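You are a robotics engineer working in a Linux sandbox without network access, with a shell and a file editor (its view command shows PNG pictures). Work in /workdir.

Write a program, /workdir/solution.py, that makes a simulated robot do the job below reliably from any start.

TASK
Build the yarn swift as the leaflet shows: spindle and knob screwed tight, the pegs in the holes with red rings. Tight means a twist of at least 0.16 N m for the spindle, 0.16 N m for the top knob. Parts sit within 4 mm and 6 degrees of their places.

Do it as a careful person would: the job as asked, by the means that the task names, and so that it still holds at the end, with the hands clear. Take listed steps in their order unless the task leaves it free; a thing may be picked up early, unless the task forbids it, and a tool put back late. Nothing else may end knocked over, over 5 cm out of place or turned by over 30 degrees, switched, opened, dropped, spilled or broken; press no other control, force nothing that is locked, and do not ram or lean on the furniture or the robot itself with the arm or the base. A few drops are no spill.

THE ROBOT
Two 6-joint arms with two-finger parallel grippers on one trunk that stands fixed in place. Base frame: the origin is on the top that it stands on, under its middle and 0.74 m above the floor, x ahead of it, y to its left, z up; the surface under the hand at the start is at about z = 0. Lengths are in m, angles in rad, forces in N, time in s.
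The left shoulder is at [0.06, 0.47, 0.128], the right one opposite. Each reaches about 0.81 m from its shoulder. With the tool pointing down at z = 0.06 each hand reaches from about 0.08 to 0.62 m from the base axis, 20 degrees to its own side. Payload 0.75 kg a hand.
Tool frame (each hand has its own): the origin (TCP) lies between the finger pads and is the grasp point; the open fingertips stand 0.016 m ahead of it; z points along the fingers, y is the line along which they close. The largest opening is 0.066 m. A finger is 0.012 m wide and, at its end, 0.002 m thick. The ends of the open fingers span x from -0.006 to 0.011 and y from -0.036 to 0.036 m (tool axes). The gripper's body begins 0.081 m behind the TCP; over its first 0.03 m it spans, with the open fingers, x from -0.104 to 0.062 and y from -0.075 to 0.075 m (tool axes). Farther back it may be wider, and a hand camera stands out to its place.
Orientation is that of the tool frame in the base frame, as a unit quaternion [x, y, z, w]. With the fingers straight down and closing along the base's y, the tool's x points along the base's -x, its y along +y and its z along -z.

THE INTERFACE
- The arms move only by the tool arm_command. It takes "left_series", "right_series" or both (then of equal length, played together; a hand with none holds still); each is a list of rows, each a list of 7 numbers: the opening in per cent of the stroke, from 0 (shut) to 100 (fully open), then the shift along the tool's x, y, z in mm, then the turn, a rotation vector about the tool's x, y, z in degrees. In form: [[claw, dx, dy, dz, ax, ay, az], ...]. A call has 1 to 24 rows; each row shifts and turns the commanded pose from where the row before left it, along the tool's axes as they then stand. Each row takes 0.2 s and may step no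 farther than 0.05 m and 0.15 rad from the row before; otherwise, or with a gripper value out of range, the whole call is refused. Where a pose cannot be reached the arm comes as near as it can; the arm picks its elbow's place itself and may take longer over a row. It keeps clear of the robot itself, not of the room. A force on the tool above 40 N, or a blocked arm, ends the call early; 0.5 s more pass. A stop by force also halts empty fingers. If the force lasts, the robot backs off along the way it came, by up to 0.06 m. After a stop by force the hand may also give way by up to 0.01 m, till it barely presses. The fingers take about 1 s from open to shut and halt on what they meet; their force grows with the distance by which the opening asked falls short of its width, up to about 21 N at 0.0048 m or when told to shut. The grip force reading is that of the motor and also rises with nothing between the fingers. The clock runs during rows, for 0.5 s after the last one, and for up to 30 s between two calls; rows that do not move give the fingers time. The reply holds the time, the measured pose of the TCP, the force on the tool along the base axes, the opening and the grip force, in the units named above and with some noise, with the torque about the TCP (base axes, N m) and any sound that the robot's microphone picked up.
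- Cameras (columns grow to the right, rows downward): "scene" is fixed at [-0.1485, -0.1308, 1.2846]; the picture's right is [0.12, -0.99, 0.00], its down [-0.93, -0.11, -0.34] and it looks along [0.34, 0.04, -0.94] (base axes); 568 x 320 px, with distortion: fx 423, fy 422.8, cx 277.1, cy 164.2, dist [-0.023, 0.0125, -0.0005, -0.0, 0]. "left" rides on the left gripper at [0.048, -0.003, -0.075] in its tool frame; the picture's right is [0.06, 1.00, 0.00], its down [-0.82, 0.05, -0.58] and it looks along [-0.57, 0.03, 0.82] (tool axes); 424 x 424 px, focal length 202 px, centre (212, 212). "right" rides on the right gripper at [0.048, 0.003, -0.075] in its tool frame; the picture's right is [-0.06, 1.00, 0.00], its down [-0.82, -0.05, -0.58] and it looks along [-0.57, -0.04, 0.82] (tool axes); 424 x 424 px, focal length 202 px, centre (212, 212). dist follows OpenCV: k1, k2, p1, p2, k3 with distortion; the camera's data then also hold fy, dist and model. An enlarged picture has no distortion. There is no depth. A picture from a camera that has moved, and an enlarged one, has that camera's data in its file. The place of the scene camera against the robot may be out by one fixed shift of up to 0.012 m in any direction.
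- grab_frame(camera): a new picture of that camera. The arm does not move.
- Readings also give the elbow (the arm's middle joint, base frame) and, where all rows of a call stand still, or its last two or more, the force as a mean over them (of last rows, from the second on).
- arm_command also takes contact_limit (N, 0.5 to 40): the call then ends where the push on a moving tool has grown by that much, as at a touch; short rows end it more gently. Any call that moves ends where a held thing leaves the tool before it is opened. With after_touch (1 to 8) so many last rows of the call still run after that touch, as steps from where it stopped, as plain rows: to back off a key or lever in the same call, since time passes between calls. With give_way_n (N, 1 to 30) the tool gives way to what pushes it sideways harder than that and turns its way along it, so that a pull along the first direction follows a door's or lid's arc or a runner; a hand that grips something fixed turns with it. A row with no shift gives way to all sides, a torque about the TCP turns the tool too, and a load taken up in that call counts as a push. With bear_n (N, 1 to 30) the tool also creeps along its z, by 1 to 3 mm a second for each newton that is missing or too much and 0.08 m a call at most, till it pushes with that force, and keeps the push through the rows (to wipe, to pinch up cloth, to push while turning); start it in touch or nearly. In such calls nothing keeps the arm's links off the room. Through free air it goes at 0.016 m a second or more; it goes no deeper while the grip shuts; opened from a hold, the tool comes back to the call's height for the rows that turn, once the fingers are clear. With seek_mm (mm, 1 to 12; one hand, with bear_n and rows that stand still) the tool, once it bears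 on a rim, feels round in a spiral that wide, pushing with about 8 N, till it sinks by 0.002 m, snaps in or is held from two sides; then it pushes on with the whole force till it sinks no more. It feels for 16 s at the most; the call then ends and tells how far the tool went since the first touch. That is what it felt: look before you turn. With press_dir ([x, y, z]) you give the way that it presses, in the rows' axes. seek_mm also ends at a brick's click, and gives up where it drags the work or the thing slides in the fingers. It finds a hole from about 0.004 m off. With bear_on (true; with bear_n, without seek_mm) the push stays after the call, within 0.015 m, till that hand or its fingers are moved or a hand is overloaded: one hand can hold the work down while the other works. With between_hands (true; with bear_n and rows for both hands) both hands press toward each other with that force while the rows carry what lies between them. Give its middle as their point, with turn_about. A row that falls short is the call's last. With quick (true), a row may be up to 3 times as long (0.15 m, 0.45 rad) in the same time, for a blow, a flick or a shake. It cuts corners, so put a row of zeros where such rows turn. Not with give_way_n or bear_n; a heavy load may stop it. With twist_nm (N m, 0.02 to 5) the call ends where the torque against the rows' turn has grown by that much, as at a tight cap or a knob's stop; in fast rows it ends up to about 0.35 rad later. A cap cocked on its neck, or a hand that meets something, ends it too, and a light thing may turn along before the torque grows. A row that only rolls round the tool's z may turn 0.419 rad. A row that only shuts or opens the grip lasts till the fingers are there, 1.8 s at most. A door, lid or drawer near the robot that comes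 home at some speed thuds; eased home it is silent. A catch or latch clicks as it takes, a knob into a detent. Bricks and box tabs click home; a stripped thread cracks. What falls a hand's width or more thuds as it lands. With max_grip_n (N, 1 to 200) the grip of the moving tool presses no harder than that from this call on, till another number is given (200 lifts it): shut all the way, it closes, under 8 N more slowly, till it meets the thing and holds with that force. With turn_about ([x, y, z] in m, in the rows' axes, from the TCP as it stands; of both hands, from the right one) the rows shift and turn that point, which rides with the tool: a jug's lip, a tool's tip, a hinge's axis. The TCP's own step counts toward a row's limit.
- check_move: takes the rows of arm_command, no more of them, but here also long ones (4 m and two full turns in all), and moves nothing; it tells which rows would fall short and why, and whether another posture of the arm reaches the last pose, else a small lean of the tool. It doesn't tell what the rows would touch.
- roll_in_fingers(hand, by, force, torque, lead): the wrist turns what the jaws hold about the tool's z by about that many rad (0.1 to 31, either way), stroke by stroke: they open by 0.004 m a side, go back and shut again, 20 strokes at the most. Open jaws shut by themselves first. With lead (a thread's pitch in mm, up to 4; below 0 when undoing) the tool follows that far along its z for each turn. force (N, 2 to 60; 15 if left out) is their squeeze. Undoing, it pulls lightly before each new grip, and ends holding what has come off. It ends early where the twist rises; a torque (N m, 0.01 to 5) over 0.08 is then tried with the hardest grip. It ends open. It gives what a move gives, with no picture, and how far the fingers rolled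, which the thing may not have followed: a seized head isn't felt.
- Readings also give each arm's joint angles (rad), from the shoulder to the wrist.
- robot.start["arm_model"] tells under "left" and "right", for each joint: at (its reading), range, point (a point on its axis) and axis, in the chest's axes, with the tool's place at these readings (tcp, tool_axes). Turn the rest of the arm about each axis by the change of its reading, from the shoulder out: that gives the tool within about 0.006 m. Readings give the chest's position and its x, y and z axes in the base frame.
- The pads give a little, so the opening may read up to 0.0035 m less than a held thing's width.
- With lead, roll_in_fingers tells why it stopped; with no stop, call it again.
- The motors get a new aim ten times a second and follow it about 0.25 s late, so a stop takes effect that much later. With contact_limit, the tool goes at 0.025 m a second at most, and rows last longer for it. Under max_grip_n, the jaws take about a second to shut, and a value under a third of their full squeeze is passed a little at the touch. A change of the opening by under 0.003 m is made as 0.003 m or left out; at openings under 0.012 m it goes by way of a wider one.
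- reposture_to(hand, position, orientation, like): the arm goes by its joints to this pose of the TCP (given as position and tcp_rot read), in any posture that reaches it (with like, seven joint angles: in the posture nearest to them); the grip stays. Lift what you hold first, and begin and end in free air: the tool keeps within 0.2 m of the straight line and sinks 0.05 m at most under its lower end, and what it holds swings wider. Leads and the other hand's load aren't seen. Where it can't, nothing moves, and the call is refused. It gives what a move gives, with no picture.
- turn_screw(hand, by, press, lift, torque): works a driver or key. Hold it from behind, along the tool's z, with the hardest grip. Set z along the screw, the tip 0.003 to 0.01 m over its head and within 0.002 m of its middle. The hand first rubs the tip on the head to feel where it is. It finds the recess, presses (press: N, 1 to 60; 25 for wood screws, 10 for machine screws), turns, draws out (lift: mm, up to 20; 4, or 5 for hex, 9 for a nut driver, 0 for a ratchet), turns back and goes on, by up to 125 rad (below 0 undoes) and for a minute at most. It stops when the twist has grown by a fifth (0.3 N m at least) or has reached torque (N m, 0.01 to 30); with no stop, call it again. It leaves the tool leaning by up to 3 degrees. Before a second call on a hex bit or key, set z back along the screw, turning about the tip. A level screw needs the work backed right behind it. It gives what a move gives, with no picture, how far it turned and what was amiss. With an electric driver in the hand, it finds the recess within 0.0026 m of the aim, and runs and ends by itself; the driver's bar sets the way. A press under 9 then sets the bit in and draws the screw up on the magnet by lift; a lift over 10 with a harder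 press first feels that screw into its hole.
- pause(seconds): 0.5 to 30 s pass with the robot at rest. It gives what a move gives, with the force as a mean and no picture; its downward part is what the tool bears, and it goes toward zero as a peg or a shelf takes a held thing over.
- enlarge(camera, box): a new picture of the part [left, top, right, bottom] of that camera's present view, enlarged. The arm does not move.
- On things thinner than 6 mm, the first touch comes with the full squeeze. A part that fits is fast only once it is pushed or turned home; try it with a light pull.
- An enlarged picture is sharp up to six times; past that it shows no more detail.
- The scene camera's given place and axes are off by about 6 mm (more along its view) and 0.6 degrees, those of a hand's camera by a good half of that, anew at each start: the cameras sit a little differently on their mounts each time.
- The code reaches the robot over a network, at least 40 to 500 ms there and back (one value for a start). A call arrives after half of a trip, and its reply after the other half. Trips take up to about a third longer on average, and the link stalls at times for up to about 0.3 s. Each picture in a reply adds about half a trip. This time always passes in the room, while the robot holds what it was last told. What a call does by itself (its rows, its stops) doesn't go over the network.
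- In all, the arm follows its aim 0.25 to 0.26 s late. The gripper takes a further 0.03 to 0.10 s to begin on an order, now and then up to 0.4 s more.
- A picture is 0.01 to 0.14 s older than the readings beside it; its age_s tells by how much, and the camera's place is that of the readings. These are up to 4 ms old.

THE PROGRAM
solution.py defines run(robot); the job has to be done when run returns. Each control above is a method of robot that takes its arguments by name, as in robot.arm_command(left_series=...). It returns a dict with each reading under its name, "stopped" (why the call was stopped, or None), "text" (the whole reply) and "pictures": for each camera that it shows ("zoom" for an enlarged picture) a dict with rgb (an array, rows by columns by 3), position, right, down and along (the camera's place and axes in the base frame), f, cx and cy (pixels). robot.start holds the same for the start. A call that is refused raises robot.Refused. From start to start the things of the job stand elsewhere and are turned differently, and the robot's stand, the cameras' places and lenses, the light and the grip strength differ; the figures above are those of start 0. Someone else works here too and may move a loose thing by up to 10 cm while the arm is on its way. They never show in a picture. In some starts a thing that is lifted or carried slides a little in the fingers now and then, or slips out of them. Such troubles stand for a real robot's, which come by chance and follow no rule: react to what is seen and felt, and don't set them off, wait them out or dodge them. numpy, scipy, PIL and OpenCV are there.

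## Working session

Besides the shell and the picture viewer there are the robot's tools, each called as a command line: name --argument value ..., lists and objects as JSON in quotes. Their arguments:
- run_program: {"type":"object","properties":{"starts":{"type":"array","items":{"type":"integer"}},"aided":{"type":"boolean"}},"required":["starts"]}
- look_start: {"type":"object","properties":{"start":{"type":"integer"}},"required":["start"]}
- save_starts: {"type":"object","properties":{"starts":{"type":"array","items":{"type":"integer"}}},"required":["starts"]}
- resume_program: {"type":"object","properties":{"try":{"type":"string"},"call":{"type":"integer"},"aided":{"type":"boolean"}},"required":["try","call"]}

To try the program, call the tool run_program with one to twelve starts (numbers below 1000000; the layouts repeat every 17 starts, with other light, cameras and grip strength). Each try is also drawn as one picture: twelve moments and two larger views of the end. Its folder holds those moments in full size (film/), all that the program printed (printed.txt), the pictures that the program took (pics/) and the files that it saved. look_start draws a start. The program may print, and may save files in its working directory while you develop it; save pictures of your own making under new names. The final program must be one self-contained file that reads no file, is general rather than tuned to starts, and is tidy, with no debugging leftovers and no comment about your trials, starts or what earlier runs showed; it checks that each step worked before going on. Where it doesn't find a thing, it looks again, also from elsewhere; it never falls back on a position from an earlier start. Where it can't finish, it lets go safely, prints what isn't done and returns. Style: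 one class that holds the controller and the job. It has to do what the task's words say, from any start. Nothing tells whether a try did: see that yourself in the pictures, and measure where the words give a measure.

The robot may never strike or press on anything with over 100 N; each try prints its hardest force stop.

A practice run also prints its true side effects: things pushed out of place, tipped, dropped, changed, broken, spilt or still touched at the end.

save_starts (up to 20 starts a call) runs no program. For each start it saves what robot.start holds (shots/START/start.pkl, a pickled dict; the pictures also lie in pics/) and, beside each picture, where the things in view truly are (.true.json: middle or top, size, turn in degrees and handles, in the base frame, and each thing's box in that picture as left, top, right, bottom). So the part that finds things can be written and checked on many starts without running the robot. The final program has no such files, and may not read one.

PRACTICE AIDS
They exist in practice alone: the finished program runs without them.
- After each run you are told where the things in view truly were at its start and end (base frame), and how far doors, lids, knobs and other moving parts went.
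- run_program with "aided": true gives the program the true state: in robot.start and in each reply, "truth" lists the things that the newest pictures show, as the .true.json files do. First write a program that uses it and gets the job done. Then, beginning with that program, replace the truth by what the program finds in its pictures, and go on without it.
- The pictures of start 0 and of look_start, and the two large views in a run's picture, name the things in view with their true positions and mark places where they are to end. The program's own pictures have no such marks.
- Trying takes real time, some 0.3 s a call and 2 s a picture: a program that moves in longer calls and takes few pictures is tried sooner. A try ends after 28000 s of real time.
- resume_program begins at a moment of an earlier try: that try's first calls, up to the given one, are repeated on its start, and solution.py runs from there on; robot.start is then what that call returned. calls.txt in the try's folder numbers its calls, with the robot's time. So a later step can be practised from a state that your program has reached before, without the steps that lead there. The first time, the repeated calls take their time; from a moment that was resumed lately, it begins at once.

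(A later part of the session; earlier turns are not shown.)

View /workdir/view/a.png

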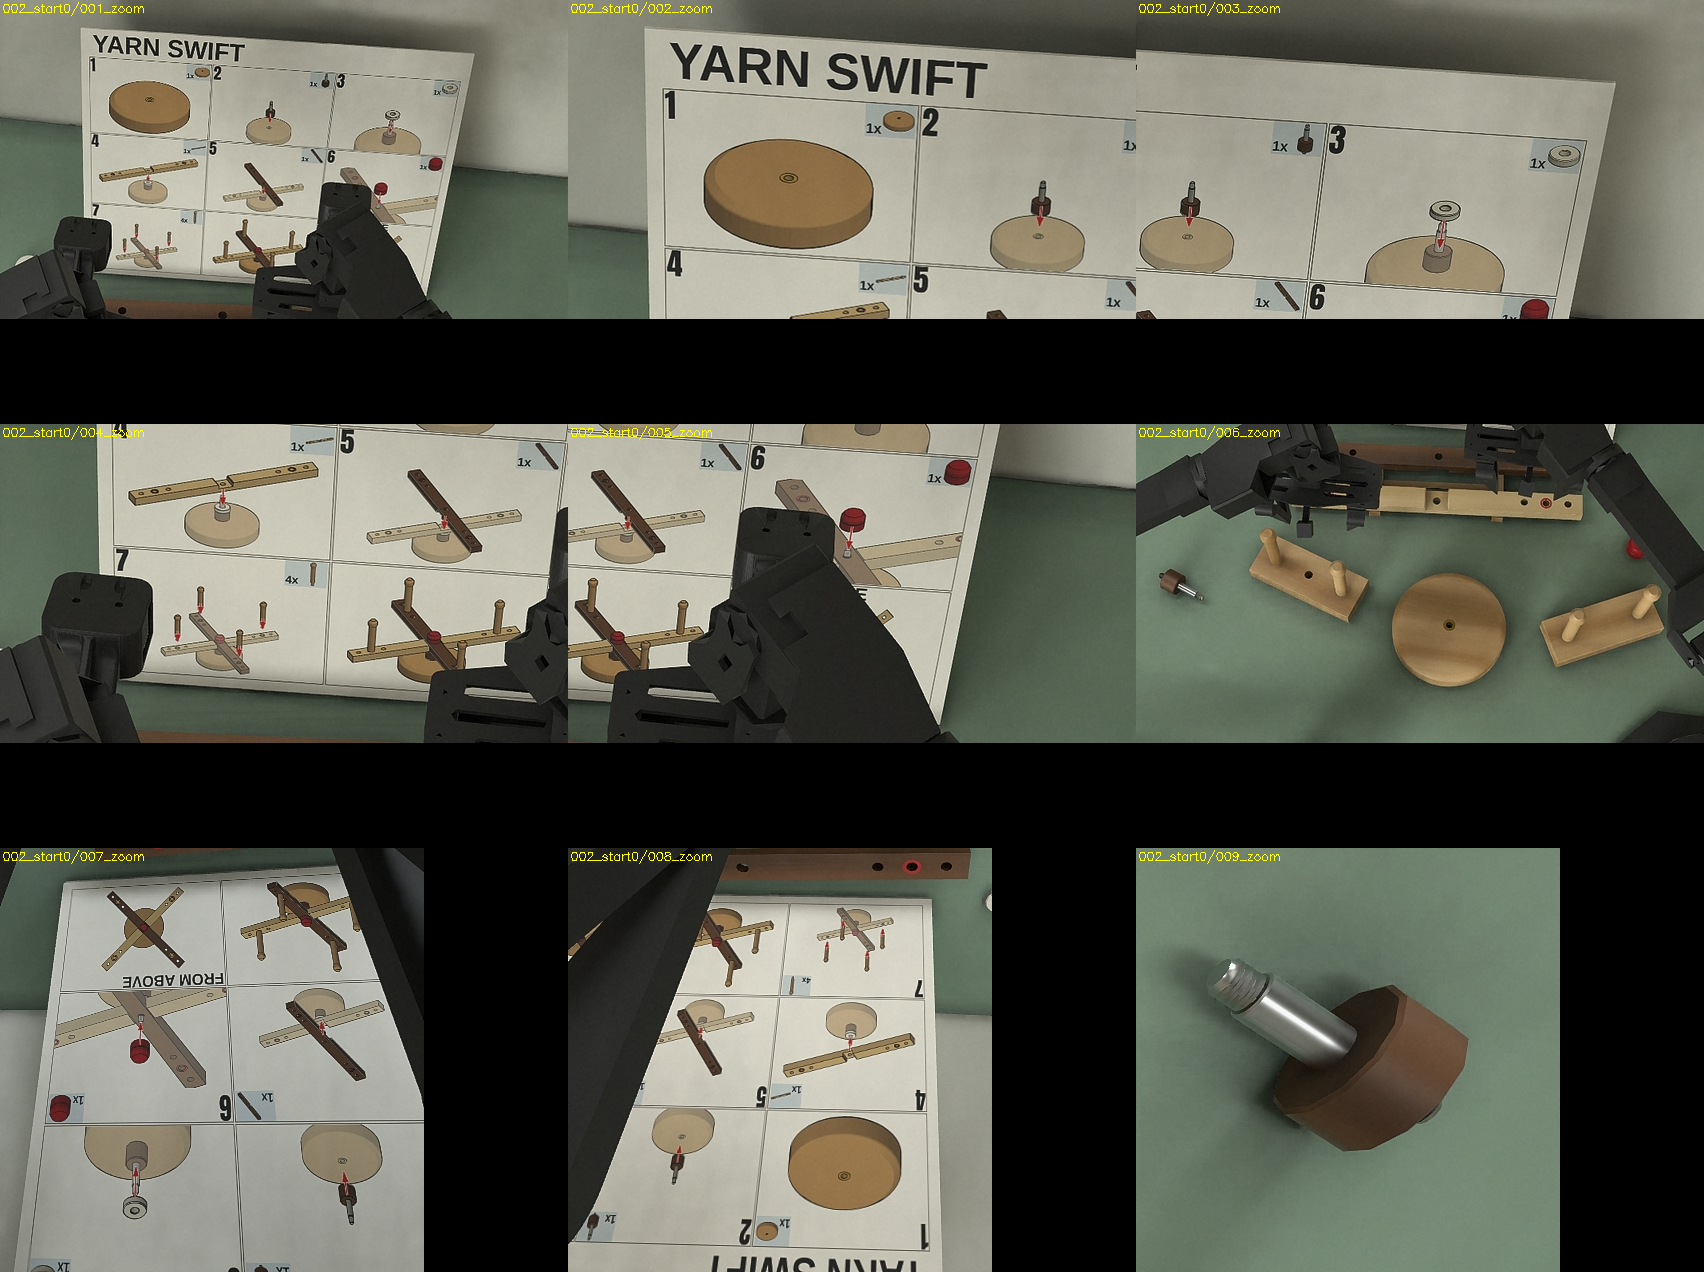

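View /workdir/view/b.png

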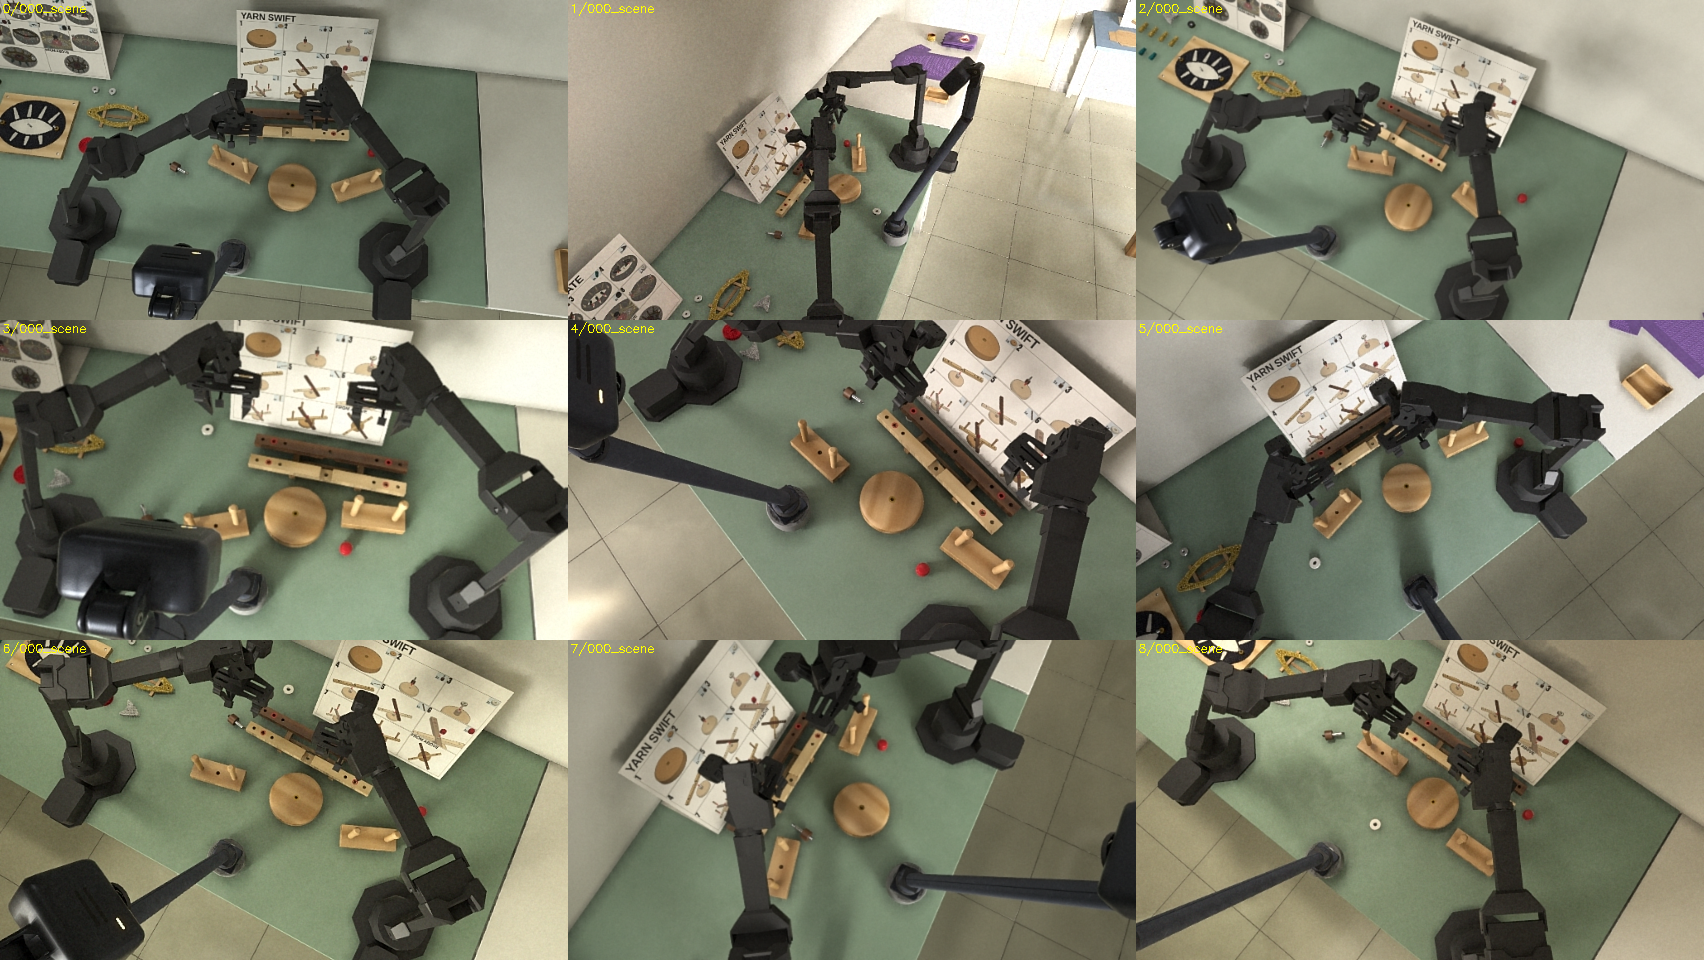

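View /workdir/view/c.png

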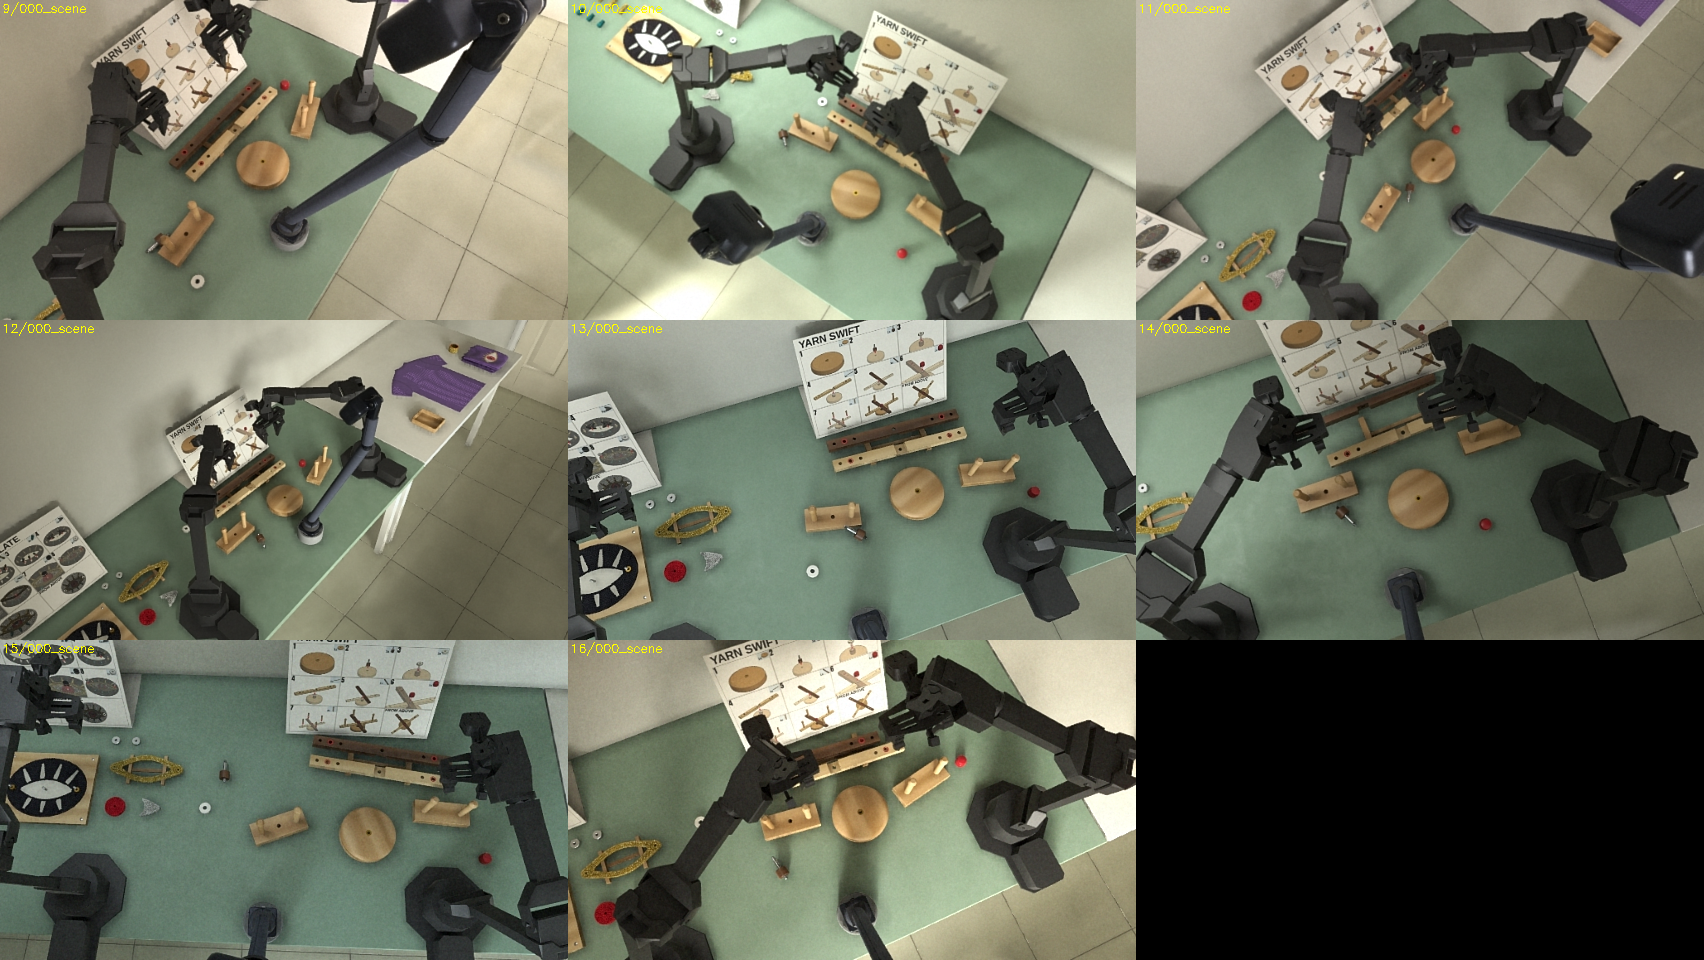

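```bash
cd /workdir; cat > solution.py <<'EOF'
import numpy as np, pickle, time, os
def run(robot):
    print(os.getcwd(), os.listdir('.'), os.cpu_count())
    s = robot.start
    def show(tag, r, t0):
        print(tag, 't', r['t'], 'real %.2f'%(time.time()-t0), r['right_position'], r['right_tcp_rot'], r['right_force'], r['right_finger_gap'], r['right_joint angles'], r['stopped'], list(r.get('pictures',{})))
    def cmd(tag, rows, **k):
        t0=time.time()
        r = robot.arm_command(right_series=rows, **k); show(tag, r, t0); return r
    r=cmd('still', [[100,0,0,0,0,0,0]]); print(r['text']); print(r.keys())
    for i in range(3): cmd('still', [[100,0,0,0,0,0,0]])
    cmd('x+40', [[100,20,0,0,0,0,0]]*2)
    for i in range(2): cmd('still', [[100,0,0,0,0,0,0]])
    for i in range(8): cmd('x+1', [[100,1,0,0,0,0,0]])
    for i in range(10): cmd('x-1', [[100,-1,0,0,0,0,0]])
    for i in range(8): cmd('y+1', [[100,0,1,0,0,0,0]])
    for i in range(10): cmd('y-1', [[100,0,-1,0,0,0,0]])
    for i in range(8): cmd('z+1', [[100,0,0,1,0,0,0]])
    for i in range(10): cmd('z-1', [[100,0,0,-1,0,0,0]])
    t0=time.time(); r=robot.grab_frame(camera='right'); print(time.time()-t0, r.keys(), r['text'])
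    t0=time.time(); r=robot.enlarge(camera='right', box=[100,100,300,300]); print(time.time()-t0, r.keys(), r['text'])
    t0=time.time(); r=robot.check_move(right_series=[[100,0,0,-100,0,0,0],[100,-600,0,0,0,0,0]]); print(time.time()-t0, r.keys(), r['text'])
    t0=time.time(); r=robot.pause(seconds=1); print(time.time()-t0, r.keys(), r['text'])
    r=cmd('shut', [[0,0,0,0,0,0,0]]); print(r['text'])
    robot.grab_frame(camera='right')
    r=cmd('half', [[50,0,0,0,0,0,0]]); print(r['text'])
    robot.grab_frame(camera='right')
EOF
```

```text
(no output)
```

run_program --starts '[0]' --aided true

```text
start 0: the program ran to its end; ended at 76 s after 69 calls; force stops 0; side effects: none; picture: runs/003_start0/film.png
truly, at the start (base frame, m): swift foot middle [0.237, -0.147, 0.017], turned 88.0 degrees; thick washer middle [0.53, 0.14, 0.004], turned -84.0 degrees; pale arm middle [0.417, -0.111, 0.021], turned -86.0 degrees; dark arm middle [0.481, -0.106, 0.021], turned -86.0 degrees; yarn peg middle [0.304, 0.094, 0.061], turned 70.0 degrees; yarn peg middle [0.27, 0.0, 0.061], turned 70.0 degrees; yarn peg middle [0.244, -0.303, 0.061], turned 115.0 degrees; yarn peg middle [0.287, -0.394, 0.061], turned 115.0 degrees; spindle middle [0.253, 0.215, 0.015], turned -112.0 degrees; top knob middle [0.389, -0.392, 0.012], turned -100.0 degrees; spindle rack middle [0.287, 0.047, 0.012], turned -110.0 degrees; arm rest middle [0.449, -0.108, 0.006], turned -86.0 degrees; peg holder middle [0.266, -0.349, 0.012], turned -65.0 degrees; leaflet middle [0.638, -0.136, 0.133], turned -87.0 degrees
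truly, at the end (base frame, m): swift foot middle [0.237, -0.147, 0.017], turned 88.0 degrees; thick washer middle [0.53, 0.14, 0.004], turned -84.0 degrees; pale arm middle [0.417, -0.111, 0.021], turned -86.0 degrees; dark arm middle [0.481, -0.106, 0.021], turned -86.0 degrees; yarn peg middle [0.304, 0.094, 0.061], turned 70.0 degrees; yarn peg middle [0.27, 0.0, 0.061], turned 70.0 degrees; yarn peg middle [0.244, -0.303, 0.061], turned 115.0 degrees; yarn peg middle [0.287, -0.394, 0.061], turned 115.0 degrees; spindle middle [0.253, 0.215, 0.015], turned -112.0 degrees; top knob middle [0.389, -0.392, 0.012], turned -100.0 degrees; spindle rack middle [0.287, 0.047, 0.012], turned -110.0 degrees; peg holder middle [0.266, -0.349, 0.012], turned -65.0 degrees; arm rest middle [0.449, -0.108, 0.006], turned -86.0 degrees; leaflet middle [0.638, -0.136, 0.133], turned -87.0 degrees
0, 0.567, 0.0, 1.958, 1.093]
left_elbow: [0.163, 0.2682, 0.3331]
right_position: [0.3196, -0.2155, 0.2184]
right_tcp_rot: [-0.003, 1.0, -0.012, -0.011]
right_force: [-1.0, -0.6, -0.8]
right_mean force: [-0.61, -0.25, -1.54]
right_ft_torque: [0.0, -0.02, -0.02]
right_finger_gap: 0.066
right_gripper_force: 0.0
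right_joint angles: [0.777, 0.037, 0.0, 1.56, -0.002, 1.58, 0.77]
right_elbow: [0.1101, -0.4211, 0.426]
chest position: [-0.0001, 0.0, 0.1282]
chest axes: [[1.0, 0.0, 0.0], [0.0, 1.0, 0.0], [0.0, 0.0, 1.0]]
shut t 72.9 real 1.29 [0.3197, -0.215, 0.2187] [-0.003, 1.0, -0.01, -0.01] [1.3, 1.2, -0.8] 0.0 [0.777, 0.035, 0.0, 1.56, 0.0, 1.576, 0.77] None []
t: 72.9
left_position: [0.2882, 0.0222, 0.2408]
left_tcp_rot: [0.003, 1.0, 0.009, -0.005]
left_force: [0.2, -0.1, 0.2]
left_mean force: [0.01, 0.02, 0.11]
left_ft_torque: [-0.01, 0.0, -0.05]
left_finger_gap: 0.066
left_gripper_force: 0.0
left_joint angles: [1.1, 0.639, 0.0, 0.567, 0.0, 1.958, 1.093]
left_elbow: [0.163, 0.2682, 0.3331]
right_position: [0.3197, -0.215, 0.2187]
right_tcp_rot: [-0.003, 1.0, -0.01, -0.01]
right_force: [1.3, 1.2, -0.8]
right_mean force: [0.67, 1.33, -0.61]
right_ft_torque: [0.03, 0.02, -0.04]
right_finger_gap: 0.0
right_gripper_force: 16.4
right_joint angles: [0.777, 0.035, 0.0, 1.56, 0.0, 1.576, 0.77]
right_elbow: [0.1101, -0.4211, 0.426]
right joints allow a turn about the tool's z of: [2.269, -3.665]
chest position: [-0.0001, 0.0, 0.1282]
chest axes: [[1.0, 0.0, 0.0], [0.0, 1.0, 0.0], [0.0, 0.0, 1.0]]
half t 75.0 real 1.16 [0.3198, -0.2151, 0.219] [-0.003, 1.0, -0.01, -0.01] [0.5, 1.1, 0.0] 0.033 [0.777, 0.035, 0.0, 1.56, 0.0, 1.576, 0.77] None []
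t: 75.0
left_position: [0.2882, 0.0222, 0.2408]
left_tcp_rot: [0.003, 1.0, 0.009, -0.005]
left_force: [0.4, -0.2, -0.4]
left_mean force: [0.04, 0.07, 0.2]
left_ft_torque: [0.0, 0.01, -0.04]
left_finger_gap: 0.066
left_gripper_force: 0.0
left_joint angles: [1.1, 0.639, 0.0, 0.567, 0.0, 1.958, 1.093]
left_elbow: [0.163, 0.2682, 0.3331]
right_position: [0.3198, -0.2151, 0.219]
right_tcp_rot: [-0.003, 1.0, -0.01, -0.01]
right_force: [0.5, 1.1, 0.0]
right_mean force: [0.67, 0.82, -0.64]
right_ft_torque: [0.02, 0.01, 0.01]
right_finger_gap: 0.033
right_gripper_force: 0.0
right_joint angles: [0.777, 0.035, 0.0, 1.56, 0.0, 1.576, 0.77]
right_elbow: [0.1101, -0.4211, 0.426]
right joints allow a turn about the tool's z of: [2.269, -3.665]
chest position: [-0.0001, 0.0, 0.1282]
chest axes: [[1.0, 0.0, 0.0], [0.0, 1.0, 0.0], [0.0, 0.0, 1.0]]
```

```bash
cd /workdir; d=$(ls -d runs/* | tail -1); cat $d/printed.txt; ls $d/pics | wc -l
```

```text
/workdir/runs/003_start0 ['.link', 'solution.py', 'printed.txt', 'pics'] 2
still t 1.0 real 1.32 [0.3586, -0.2136, 0.2207] [-0.003, 1.0, -0.008, -0.009] [-0.3, -0.7, -0.8] 0.066 [0.71, 0.131, 0.0, 1.431, 0.0, 1.602, 0.705] None []
t: 1.0
left_position: [0.2879, 0.0218, 0.2411]
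left_tcp_rot: [0.004, 1.0, 0.01, -0.004]
left_force: [0.1, -2.4, 2.1]
left_mean force: [1.11, -2.49, 1.94]
left_ft_torque: [0.03, 0.08, 0.05]
left_finger_gap: 0.066
left_gripper_force: 0.1
left_joint angles: [1.1, 0.641, 0.0, 0.562, 0.0, 1.96, 1.093]
left_elbow: [0.163, 0.2682, 0.3331]
right_position: [0.3586, -0.2136, 0.2207]
right_tcp_rot: [-0.003, 1.0, -0.008, -0.009]
right_force: [-0.3, -0.7, -0.8]
right_mean force: [-1.04, -0.94, -0.56]
right_ft_torque: [0.04, -0.06, 0.0]
right_finger_gap: 0.066
right_gripper_force: 0.0
right_joint angles: [0.71, 0.131, 0.0, 1.431, 0.0, 1.602, 0.705]
right_elbow: [0.134, -0.4061, 0.4181]
right joints allow a turn about the tool's z of: [2.269, -3.665]
chest position: [-0.0001, 0.0, 0.1282]
chest axes: [[1.0, 0.0, 0.0], [0.0, 1.0, 0.0], [0.0, 0.0, 1.0]]
dict_keys(['stopped', 'text', 't', 'left_position', 'left_tcp_rot', 'left_force', 'left_mean force', 'left_ft_torque', 'left_finger_gap', 'left_gripper_force', 'left_joint angles', 'left_elbow', 'right_position', 'right_tcp_rot', 'right_force', 'right_mean force', 'right_ft_torque', 'right_finger_gap', 'right_gripper_force', 'right_joint angles', 'right_elbow', "right joints allow a turn about the tool's z of", 'chest position', 'chest axes', 'truth', 'pictures'])
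still t 2.1 real 1.33 [0.3586, -0.2136, 0.2208] [-0.003, 1.0, -0.008, -0.009] [-1.2, -0.7, -0.6] 0.066 [0.71, 0.131, 0.0, 1.431, 0.0, 1.602, 0.705] None []
still t 3.2 real 1.33 [0.3586, -0.2135, 0.2208] [-0.003, 1.0, -0.008, -0.009] [-0.5, -0.8, -0.4] 0.066 [0.71, 0.131, 0.0, 1.431, 0.0, 1.602, 0.705] None []
still t 4.3 real 0.95 [0.3586, -0.2135, 0.2208] [-0.003, 1.0, -0.008, -0.008] [-1.5, -1.8, -1.4] 0.066 [0.71, 0.131, 0.0, 1.431, 0.0, 1.602, 0.705] None []
x+40 t 5.6 real 1.12 [0.3202, -0.2125, 0.2203] [-0.003, 1.0, -0.01, -0.01] [2.1, 1.9, 1.2] 0.066 [0.78, 0.04, 0.0, 1.548, 0.0, 1.581, 0.773] None []
still t 6.7 real 1.56 [0.3199, -0.2128, 0.22] [-0.003, 1.0, -0.01, -0.01] [2.7, 2.8, 0.6] 0.066 [0.78, 0.04, 0.0, 1.55, 0.0, 1.581, 0.775] None []
still t 7.8 real 0.87 [0.3197, -0.2128, 0.22] [-0.003, 1.0, -0.01, -0.01] [3.6, 2.3, 1.5] 0.066 [0.78, 0.04, 0.0, 1.55, 0.0, 1.581, 0.775] None []
x+1 t 8.9 real 1.04 [0.3197, -0.2128, 0.2198] [-0.002, 1.0, -0.01, -0.01] [2.5, 2.8, 2.0] 0.066 [0.782, 0.038, 0.0, 1.552, 0.0, 1.58, 0.777] None []
x+1 t 10.0 real 0.88 [0.3188, -0.2129, 0.2194] [-0.002, 1.0, -0.01, -0.01] [2.7, 2.7, 0.5] 0.066 [0.784, 0.037, 0.0, 1.555, 0.0, 1.578, 0.778] None []
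x+1 t 11.1 real 1.30 [0.3179, -0.2128, 0.2189] [-0.002, 1.0, -0.01, -0.01] [2.9, 2.7, 0.4] 0.066 [0.784, 0.035, 0.0, 1.56, 0.0, 1.576, 0.78] None []
x+1 t 12.2 real 1.65 [0.3178, -0.2129, 0.2188] [-0.002, 1.0, -0.01, -0.01] [2.8, 2.8, 1.4] 0.066 [0.784, 0.035, 0.0, 1.56, 0.0, 1.576, 0.78] None []
x+1 t 13.3 real 1.08 [0.3176, -0.2129, 0.2188] [-0.002, 1.0, -0.01, -0.01] [2.6, 2.5, 1.8] 0.066 [0.785, 0.035, 0.0, 1.56, 0.0, 1.576, 0.78] None []
x+1 t 14.4 real 1.08 [0.3166, -0.2132, 0.2188] [-0.001, 1.0, -0.011, -0.01] [3.2, 1.9, 0.6] 0.066 [0.785, 0.031, 0.0, 1.566, 0.0, 1.574, 0.784] None []
x+1 t 15.5 real 1.01 [0.3153, -0.2139, 0.2176] [-0.001, 1.0, -0.011, -0.01] [2.3, 1.7, 1.2] 0.066 [0.787, 0.026, 0.0, 1.574, 0.0, 1.571, 0.785] None []
x+1 t 16.6 real 0.89 [0.3142, -0.2141, 0.2176] [-0.001, 1.0, -0.011, -0.01] [2.5, 1.4, 0.7] 0.066 [0.789, 0.024, 0.0, 1.578, 0.0, 1.569, 0.785] None []
x-1 t 17.8 real 1.86 [0.3137, -0.2137, 0.2176] [-0.001, 1.0, -0.011, -0.01] [2.3, 1.3, -0.1] 0.066 [0.791, 0.024, 0.0, 1.578, 0.0, 1.569, 0.787] None []
x-1 t 18.9 real 1.09 [0.3132, -0.2144, 0.2179] [-0.001, 1.0, -0.012, -0.01] [0.0, 0.4, -1.3] 0.066 [0.791, 0.023, 0.0, 1.578, 0.0, 1.573, 0.787] None []
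x-1 t 20.0 real 0.85 [0.3132, -0.2143, 0.2181] [-0.001, 1.0, -0.012, -0.01] [-0.2, -0.6, -1.6] 0.066 [0.791, 0.023, 0.0, 1.578, -0.002, 1.573, 0.787] None []
x-1 t 21.1 real 0.79 [0.3133, -0.2143, 0.2183] [-0.001, 1.0, -0.011, -0.01] [-0.7, -0.4, -2.2] 0.066 [0.791, 0.023, 0.0, 1.578, -0.002, 1.573, 0.787] None []
x-1 t 22.2 real 0.78 [0.3136, -0.214, 0.2186] [-0.001, 1.0, -0.011, -0.01] [-1.1, -0.8, -1.4] 0.066 [0.791, 0.023, 0.0, 1.576, -0.002, 1.573, 0.787] None []
x-1 t 23.3 real 1.81 [0.3138, -0.2139, 0.2188] [-0.001, 1.0, -0.011, -0.01] [-1.0, -1.0, -1.7] 0.066 [0.791, 0.023, 0.0, 1.574, -0.002, 1.573, 0.787] None []
x-1 t 24.4 real 1.34 [0.3146, -0.2138, 0.2202] [-0.004, 1.0, -0.01, -0.009] [-1.0, -0.8, -1.9] 0.066 [0.789, 0.023, 0.0, 1.571, -0.002, 1.576, 0.782] None []
x-1 t 25.5 real 1.01 [0.3151, -0.2141, 0.2204] [-0.004, 1.0, -0.01, -0.009] [-2.3, -1.8, -0.8] 0.066 [0.787, 0.023, 0.0, 1.569, -0.002, 1.576, 0.78] None []
x-1 t 26.6 real 0.95 [0.316, -0.2143, 0.2217] [-0.003, 1.0, -0.008, -0.007] [-2.8, -2.3, -2.5] 0.066 [0.785, 0.023, 0.0, 1.566, -0.002, 1.576, 0.778] None []
x-1 t 27.7 real 0.80 [0.3176, -0.2139, 0.2217] [-0.003, 1.0, -0.008, -0.007] [-3.2, -2.2, -2.1] 0.066 [0.784, 0.026, 0.0, 1.56, -0.002, 1.576, 0.775] None []
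y+1 t 28.8 real 1.48 [0.3182, -0.2134, 0.2218] [-0.003, 1.0, -0.008, -0.007] [-2.9, -2.1, -2.4] 0.066 [0.784, 0.03, 0.0, 1.557, -0.002, 1.578, 0.775] None []
y+1 t 29.9 real 1.36 [0.3187, -0.2129, 0.2217] [-0.003, 1.0, -0.008, -0.007] [-2.1, -2.4, -2.0] 0.066 [0.784, 0.033, 0.0, 1.553, -0.002, 1.578, 0.775] None []
y+1 t 31.0 real 1.11 [0.3191, -0.2128, 0.2218] [-0.003, 1.0, -0.008, -0.007] [-0.6, -1.4, -0.9] 0.066 [0.784, 0.033, 0.0, 1.553, -0.002, 1.578, 0.775] None []
y+1 t 32.1 real 0.89 [0.3201, -0.2113, 0.221] [-0.003, 1.0, -0.009, -0.008] [-2.4, -1.5, -2.2] 0.066 [0.784, 0.04, 0.0, 1.546, -0.002, 1.578, 0.777] None []
y+1 t 33.2 real 0.79 [0.3202, -0.2109, 0.2209] [-0.002, 1.0, -0.009, -0.008] [-2.8, -2.8, -1.6] 0.066 [0.784, 0.042, 0.0, 1.545, -0.002, 1.578, 0.78] None []
y+1 t 34.3 real 1.34 [0.3203, -0.2107, 0.2206] [-0.002, 1.0, -0.009, -0.008] [-2.0, -2.9, -1.4] 0.066 [0.784, 0.042, 0.0, 1.545, -0.002, 1.578, 0.78] None []
y+1 t 35.4 real 1.03 [0.3203, -0.2093, 0.2206] [-0.002, 1.0, -0.009, -0.008] [-1.6, -3.7, -2.0] 0.066 [0.787, 0.045, 0.0, 1.541, -0.002, 1.578, 0.784] None []
y+1 t 36.5 real 0.97 [0.3208, -0.2086, 0.2206] [-0.002, 1.0, -0.009, -0.008] [-1.1, -1.6, -0.7] 0.066 [0.787, 0.049, 0.0, 1.538, -0.002, 1.58, 0.784] None []
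y-1 t 37.7 real 1.01 [0.3208, -0.2085, 0.2207] [-0.002, 1.0, -0.009, -0.008] [-0.4, -1.2, -1.5] 0.066 [0.787, 0.049, 0.0, 1.538, -0.002, 1.58, 0.784] None []
y-1 t 38.8 real 0.93 [0.3208, -0.2084, 0.2208] [-0.002, 1.0, -0.009, -0.008] [1.3, 0.6, 0.4] 0.066 [0.787, 0.049, 0.0, 1.538, -0.002, 1.58, 0.784] None []
y-1 t 39.9 real 1.83 [0.3208, -0.2085, 0.2207] [-0.002, 1.0, -0.009, -0.007] [-0.1, -0.6, -0.2] 0.066 [0.787, 0.049, 0.0, 1.538, -0.002, 1.58, 0.784] None []
y-1 t 41.0 real 0.90 [0.3208, -0.2085, 0.2208] [-0.002, 1.0, -0.009, -0.007] [-0.5, 0.5, 0.2] 0.066 [0.787, 0.049, 0.0, 1.538, -0.002, 1.58, 0.784] None []
y-1 t 42.1 real 0.90 [0.3209, -0.2085, 0.2207] [-0.002, 1.0, -0.009, -0.007] [1.1, 3.5, 1.0] 0.066 [0.787, 0.049, 0.0, 1.538, -0.002, 1.58, 0.784] None []
y-1 t 43.2 real 1.33 [0.3205, -0.209, 0.2201] [-0.002, 1.0, -0.01, -0.008] [2.1, 1.8, 0.2] 0.066 [0.787, 0.047, 0.0, 1.541, -0.002, 1.578, 0.782] None []
y-1 t 44.3 real 1.37 [0.3205, -0.2091, 0.2201] [-0.004, 1.0, -0.01, -0.008] [2.1, 2.3, 1.1] 0.066 [0.787, 0.047, 0.0, 1.541, -0.002, 1.578, 0.78] None []
y-1 t 45.4 real 1.34 [0.3201, -0.2108, 0.2183] [-0.004, 1.0, -0.012, -0.01] [1.7, 3.2, 1.0] 0.066 [0.784, 0.047, 0.0, 1.548, -0.002, 1.578, 0.777] None []
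y-1 t 46.5 real 1.34 [0.3207, -0.2112, 0.2183] [-0.004, 1.0, -0.012, -0.01] [0.9, 2.8, 0.8] 0.066 [0.782, 0.045, 0.0, 1.548, -0.002, 1.578, 0.775] None []
y-1 t 47.6 real 1.32 [0.3212, -0.2128, 0.2188] [-0.004, 1.0, -0.01, -0.009] [2.2, 2.9, 2.2] 0.066 [0.778, 0.044, 0.0, 1.55, -0.002, 1.578, 0.771] None []
z+1 t 48.7 real 1.37 [0.3209, -0.2135, 0.2181] [-0.004, 1.0, -0.011, -0.01] [3.2, 2.6, 1.3] 0.066 [0.778, 0.042, 0.0, 1.555, -0.002, 1.576, 0.77] None []
z+1 t 49.8 real 1.20 [0.3206, -0.2136, 0.2165] [-0.004, 1.0, -0.011, -0.01] [1.6, 2.9, 0.3] 0.066 [0.778, 0.04, 0.0, 1.56, -0.002, 1.571, 0.77] None []
z+1 t 50.9 real 1.45 [0.3206, -0.2138, 0.2165] [-0.004, 1.0, -0.011, -0.01] [2.1, 3.3, 0.2] 0.066 [0.778, 0.04, 0.0, 1.562, -0.002, 1.571, 0.77] None []
z+1 t 52.0 real 1.11 [0.3207, -0.2135, 0.2147] [-0.004, 1.0, -0.011, -0.009] [2.4, 2.7, 1.4] 0.066 [0.778, 0.04, 0.0, 1.567, -0.002, 1.562, 0.77] None []
z+1 t 53.1 real 1.26 [0.3209, -0.2134, 0.2143] [-0.004, 1.0, -0.01, -0.009] [2.0, 1.9, 1.2] 0.066 [0.778, 0.04, 0.0, 1.569, -0.002, 1.559, 0.77] None []
z+1 t 54.2 real 1.10 [0.321, -0.2134, 0.2143] [-0.004, 1.0, -0.01, -0.008] [3.2, 1.1, 1.4] 0.066 [0.778, 0.04, 0.0, 1.569, -0.002, 1.559, 0.77] None []
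z+1 t 55.4 real 1.32 [0.3208, -0.2137, 0.2128] [-0.004, 1.0, -0.01, -0.009] [2.7, 1.7, 1.1] 0.066 [0.778, 0.038, 0.0, 1.576, -0.002, 1.553, 0.77] None []
z+1 t 56.5 real 1.62 [0.3208, -0.2137, 0.2114] [-0.004, 1.0, -0.01, -0.009] [1.7, 2.6, 1.3] 0.066 [0.778, 0.038, 0.0, 1.58, -0.002, 1.55, 0.77] None []
z-1 t 57.6 real 1.10 [0.3205, -0.214, 0.2113] [-0.004, 1.0, -0.011, -0.009] [1.3, 0.8, 0.1] 0.066 [0.777, 0.038, 0.0, 1.581, -0.002, 1.55, 0.77] None []
z-1 t 58.7 real 1.10 [0.32, -0.2147, 0.2115] [-0.004, 1.0, -0.011, -0.01] [-0.2, 1.8, -1.3] 0.066 [0.777, 0.038, 0.0, 1.581, -0.002, 1.553, 0.77] None []
z-1 t 59.8 real 1.14 [0.3195, -0.2152, 0.2117] [-0.003, 1.0, -0.013, -0.011] [-1.0, 0.0, -1.9] 0.066 [0.777, 0.038, 0.0, 1.58, -0.002, 1.559, 0.77] None []
z-1 t 60.9 real 1.00 [0.3194, -0.2152, 0.2123] [-0.003, 1.0, -0.013, -0.011] [-0.3, -0.5, -1.1] 0.066 [0.777, 0.038, 0.0, 1.578, -0.002, 1.56, 0.77] None []
z-1 t 62.0 real 1.24 [0.3192, -0.2155, 0.2132] [-0.003, 1.0, -0.013, -0.012] [-0.6, 0.2, -1.7] 0.066 [0.777, 0.038, 0.0, 1.576, -0.002, 1.564, 0.77] None []
z-1 t 63.1 real 1.28 [0.319, -0.2158, 0.2137] [-0.003, 1.0, -0.014, -0.012] [-0.6, -0.6, -1.6] 0.066 [0.777, 0.037, 0.0, 1.574, -0.002, 1.567, 0.77] None []
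z-1 t 64.2 real 1.13 [0.3197, -0.215, 0.217] [-0.003, 1.0, -0.012, -0.011] [-0.6, -0.8, -2.5] 0.066 [0.777, 0.037, 0.0, 1.564, -0.002, 1.574, 0.77] None []
z-1 t 65.3 real 1.31 [0.3198, -0.215, 0.2172] [-0.003, 1.0, -0.012, -0.01] [-1.0, 0.6, -1.8] 0.066 [0.777, 0.037, 0.0, 1.564, -0.002, 1.574, 0.77] None []
z-1 t 66.4 real 1.10 [0.3196, -0.2155, 0.2174] [-0.003, 1.0, -0.013, -0.011] [-0.1, 0.2, -1.5] 0.066 [0.777, 0.037, 0.0, 1.562, -0.002, 1.576, 0.77] None []
z-1 t 67.5 real 1.78 [0.3196, -0.2156, 0.2176] [-0.003, 1.0, -0.013, -0.011] [0.3, 1.4, -1.5] 0.066 [0.777, 0.037, 0.0, 1.562, -0.002, 1.578, 0.77] None []
0.9771983623504639 dict_keys(['stopped', 'text', 'taken', 'truth', 'pictures']) taken
0.8945748805999756 dict_keys(['stopped', 'text', '2.12 times; it has an f, cx and cy of its own', 'truth', 'pictures']) 2.12 times; it has an f, cx and cy of its own
0.5503456592559814 dict_keys(['stopped', 'text', 'right hand would fall short', 'truth', 'pictures']) right hand would fall short: row 2 (row 2: joint 5 at its end (1 is at the shoulder); short by 0.488 m and 0.0 rad; no clear posture reaches the last pose from here)
1.2414264678955078 dict_keys(['stopped', 'text', 't', 'left_position', 'left_tcp_rot', 'left_force', 'left_mean force', 'left_ft_torque', 'left_finger_gap', 'left_gripper_force', 'left_joint angles', 'left_elbow', 'right_position', 'right_tcp_rot', 'right_force', 'right_mean force', 'right_ft_torque', 'right_finger_gap', 'right_gripper_force', 'right_joint angles', 'right_elbow', 'chest position', 'chest axes', 'truth', 'pictures']) t: 71.0
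left_position: [0.2882, 0.0222, 0.2408]
left_tcp_rot: [0.003, 1.0, 0.009, -0.005]
left_force: [-0.6, -0.7, -0.3]
left_mean force: [0.01, -0.17, 0.0]
left_ft_torque: [0.02, 0.0, 0.02]
left_finger_gap: 0.066
left_gripper_force: 0.1
left_joint angles: [1.1, 0.639, 0.0, 0.567, 0.0, 1.958, 1.093]
left_elbow: [0.163, 0.2682, 0.3331]
right_position: [0.3196, -0.2155, 0.2184]
right_tcp_rot: [-0.003, 1.0, -0.012, -0.011]
right_force: [-1.0, -0.6, -0.8]
right_mean force: [-0.61, -0.25, -1.54]
right_ft_torque: [0.0, -0.02, -0.02]
right_finger_gap: 0.066
right_gripper_force: 0.0
right_joint angles: [0.777, 0.037, 0.0, 1.56, -0.002, 1.58, 0.77]
right_elbow: [0.1101, -0.4211, 0.426]
chest position: [-0.0001, 0.0, 0.1282]
chest axes: [[1.0, 0.0, 0.0], [0.0, 1.0, 0.0], [0.0, 0.0, 1.0]]
shut t 72.9 real 1.29 [0.3197, -0.215, 0.2187] [-0.003, 1.0, -0.01, -0.01] [1.3, 1.2, -0.8] 0.0 [0.777, 0.035, 0.0, 1.56, 0.0, 1.576, 0.77] None []
t: 72.9
left_position: [0.2882, 0.0222, 0.2408]
left_tcp_rot: [0.003, 1.0, 0.009, -0.005]
left_force: [0.2, -0.1, 0.2]
left_mean force: [0.01, 0.02, 0.11]
left_ft_torque: [-0.01, 0.0, -0.05]
left_finger_gap: 0.066
left_gripper_force: 0.0
left_joint angles: [1.1, 0.639, 0.0, 0.567, 0.0, 1.958, 1.093]
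left_elbow: [0.163, 0.2682, 0.3331]
right_position: [0.3197, -0.215, 0.2187]
right_tcp_rot: [-0.003, 1.0, -0.01, -0.01]
right_force: [1.3, 1.2, -0.8]
right_mean force: [0.67, 1.33, -0.61]
right_ft_torque: [0.03, 0.02, -0.04]
right_finger_gap: 0.0
right_gripper_force: 16.4
right_joint angles: [0.777, 0.035, 0.0, 1.56, 0.0, 1.576, 0.77]
right_elbow: [0.1101, -0.4211, 0.426]
right joints allow a turn about the tool's z of: [2.269, -3.665]
chest position: [-0.0001, 0.0, 0.1282]
chest axes: [[1.0, 0.0, 0.0], [0.0, 1.0, 0.0], [0.0, 0.0, 1.0]]
half t 75.0 real 1.16 [0.3198, -0.2151, 0.219] [-0.003, 1.0, -0.01, -0.01] [0.5, 1.1, 0.0] 0.033 [0.777, 0.035, 0.0, 1.56, 0.0, 1.576, 0.77] None []
t: 75.0
left_position: [0.2882, 0.0222, 0.2408]
left_tcp_rot: [0.003, 1.0, 0.009, -0.005]
left_force: [0.4, -0.2, -0.4]
left_mean force: [0.04, 0.07, 0.2]
left_ft_torque: [0.0, 0.01, -0.04]
left_finger_gap: 0.066
left_gripper_force: 0.0
left_joint angles: [1.1, 0.639, 0.0, 0.567, 0.0, 1.958, 1.093]
left_elbow: [0.163, 0.2682, 0.3331]
right_position: [0.3198, -0.2151, 0.219]
right_tcp_rot: [-0.003, 1.0, -0.01, -0.01]
right_force: [0.5, 1.1, 0.0]
right_mean force: [0.67, 0.82, -0.64]
right_ft_torque: [0.02, 0.01, 0.01]
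right_finger_gap: 0.033
right_gripper_force: 0.0
right_joint angles: [0.777, 0.035, 0.0, 1.56, 0.0, 1.576, 0.77]
right_elbow: [0.1101, -0.4211, 0.426]
right joints allow a turn about the tool's z of: [2.269, -3.665]
chest position: [-0.0001, 0.0, 0.1282]
chest axes: [[1.0, 0.0, 0.0], [0.0, 1.0, 0.0], [0.0, 0.0, 1.0]]
14
```

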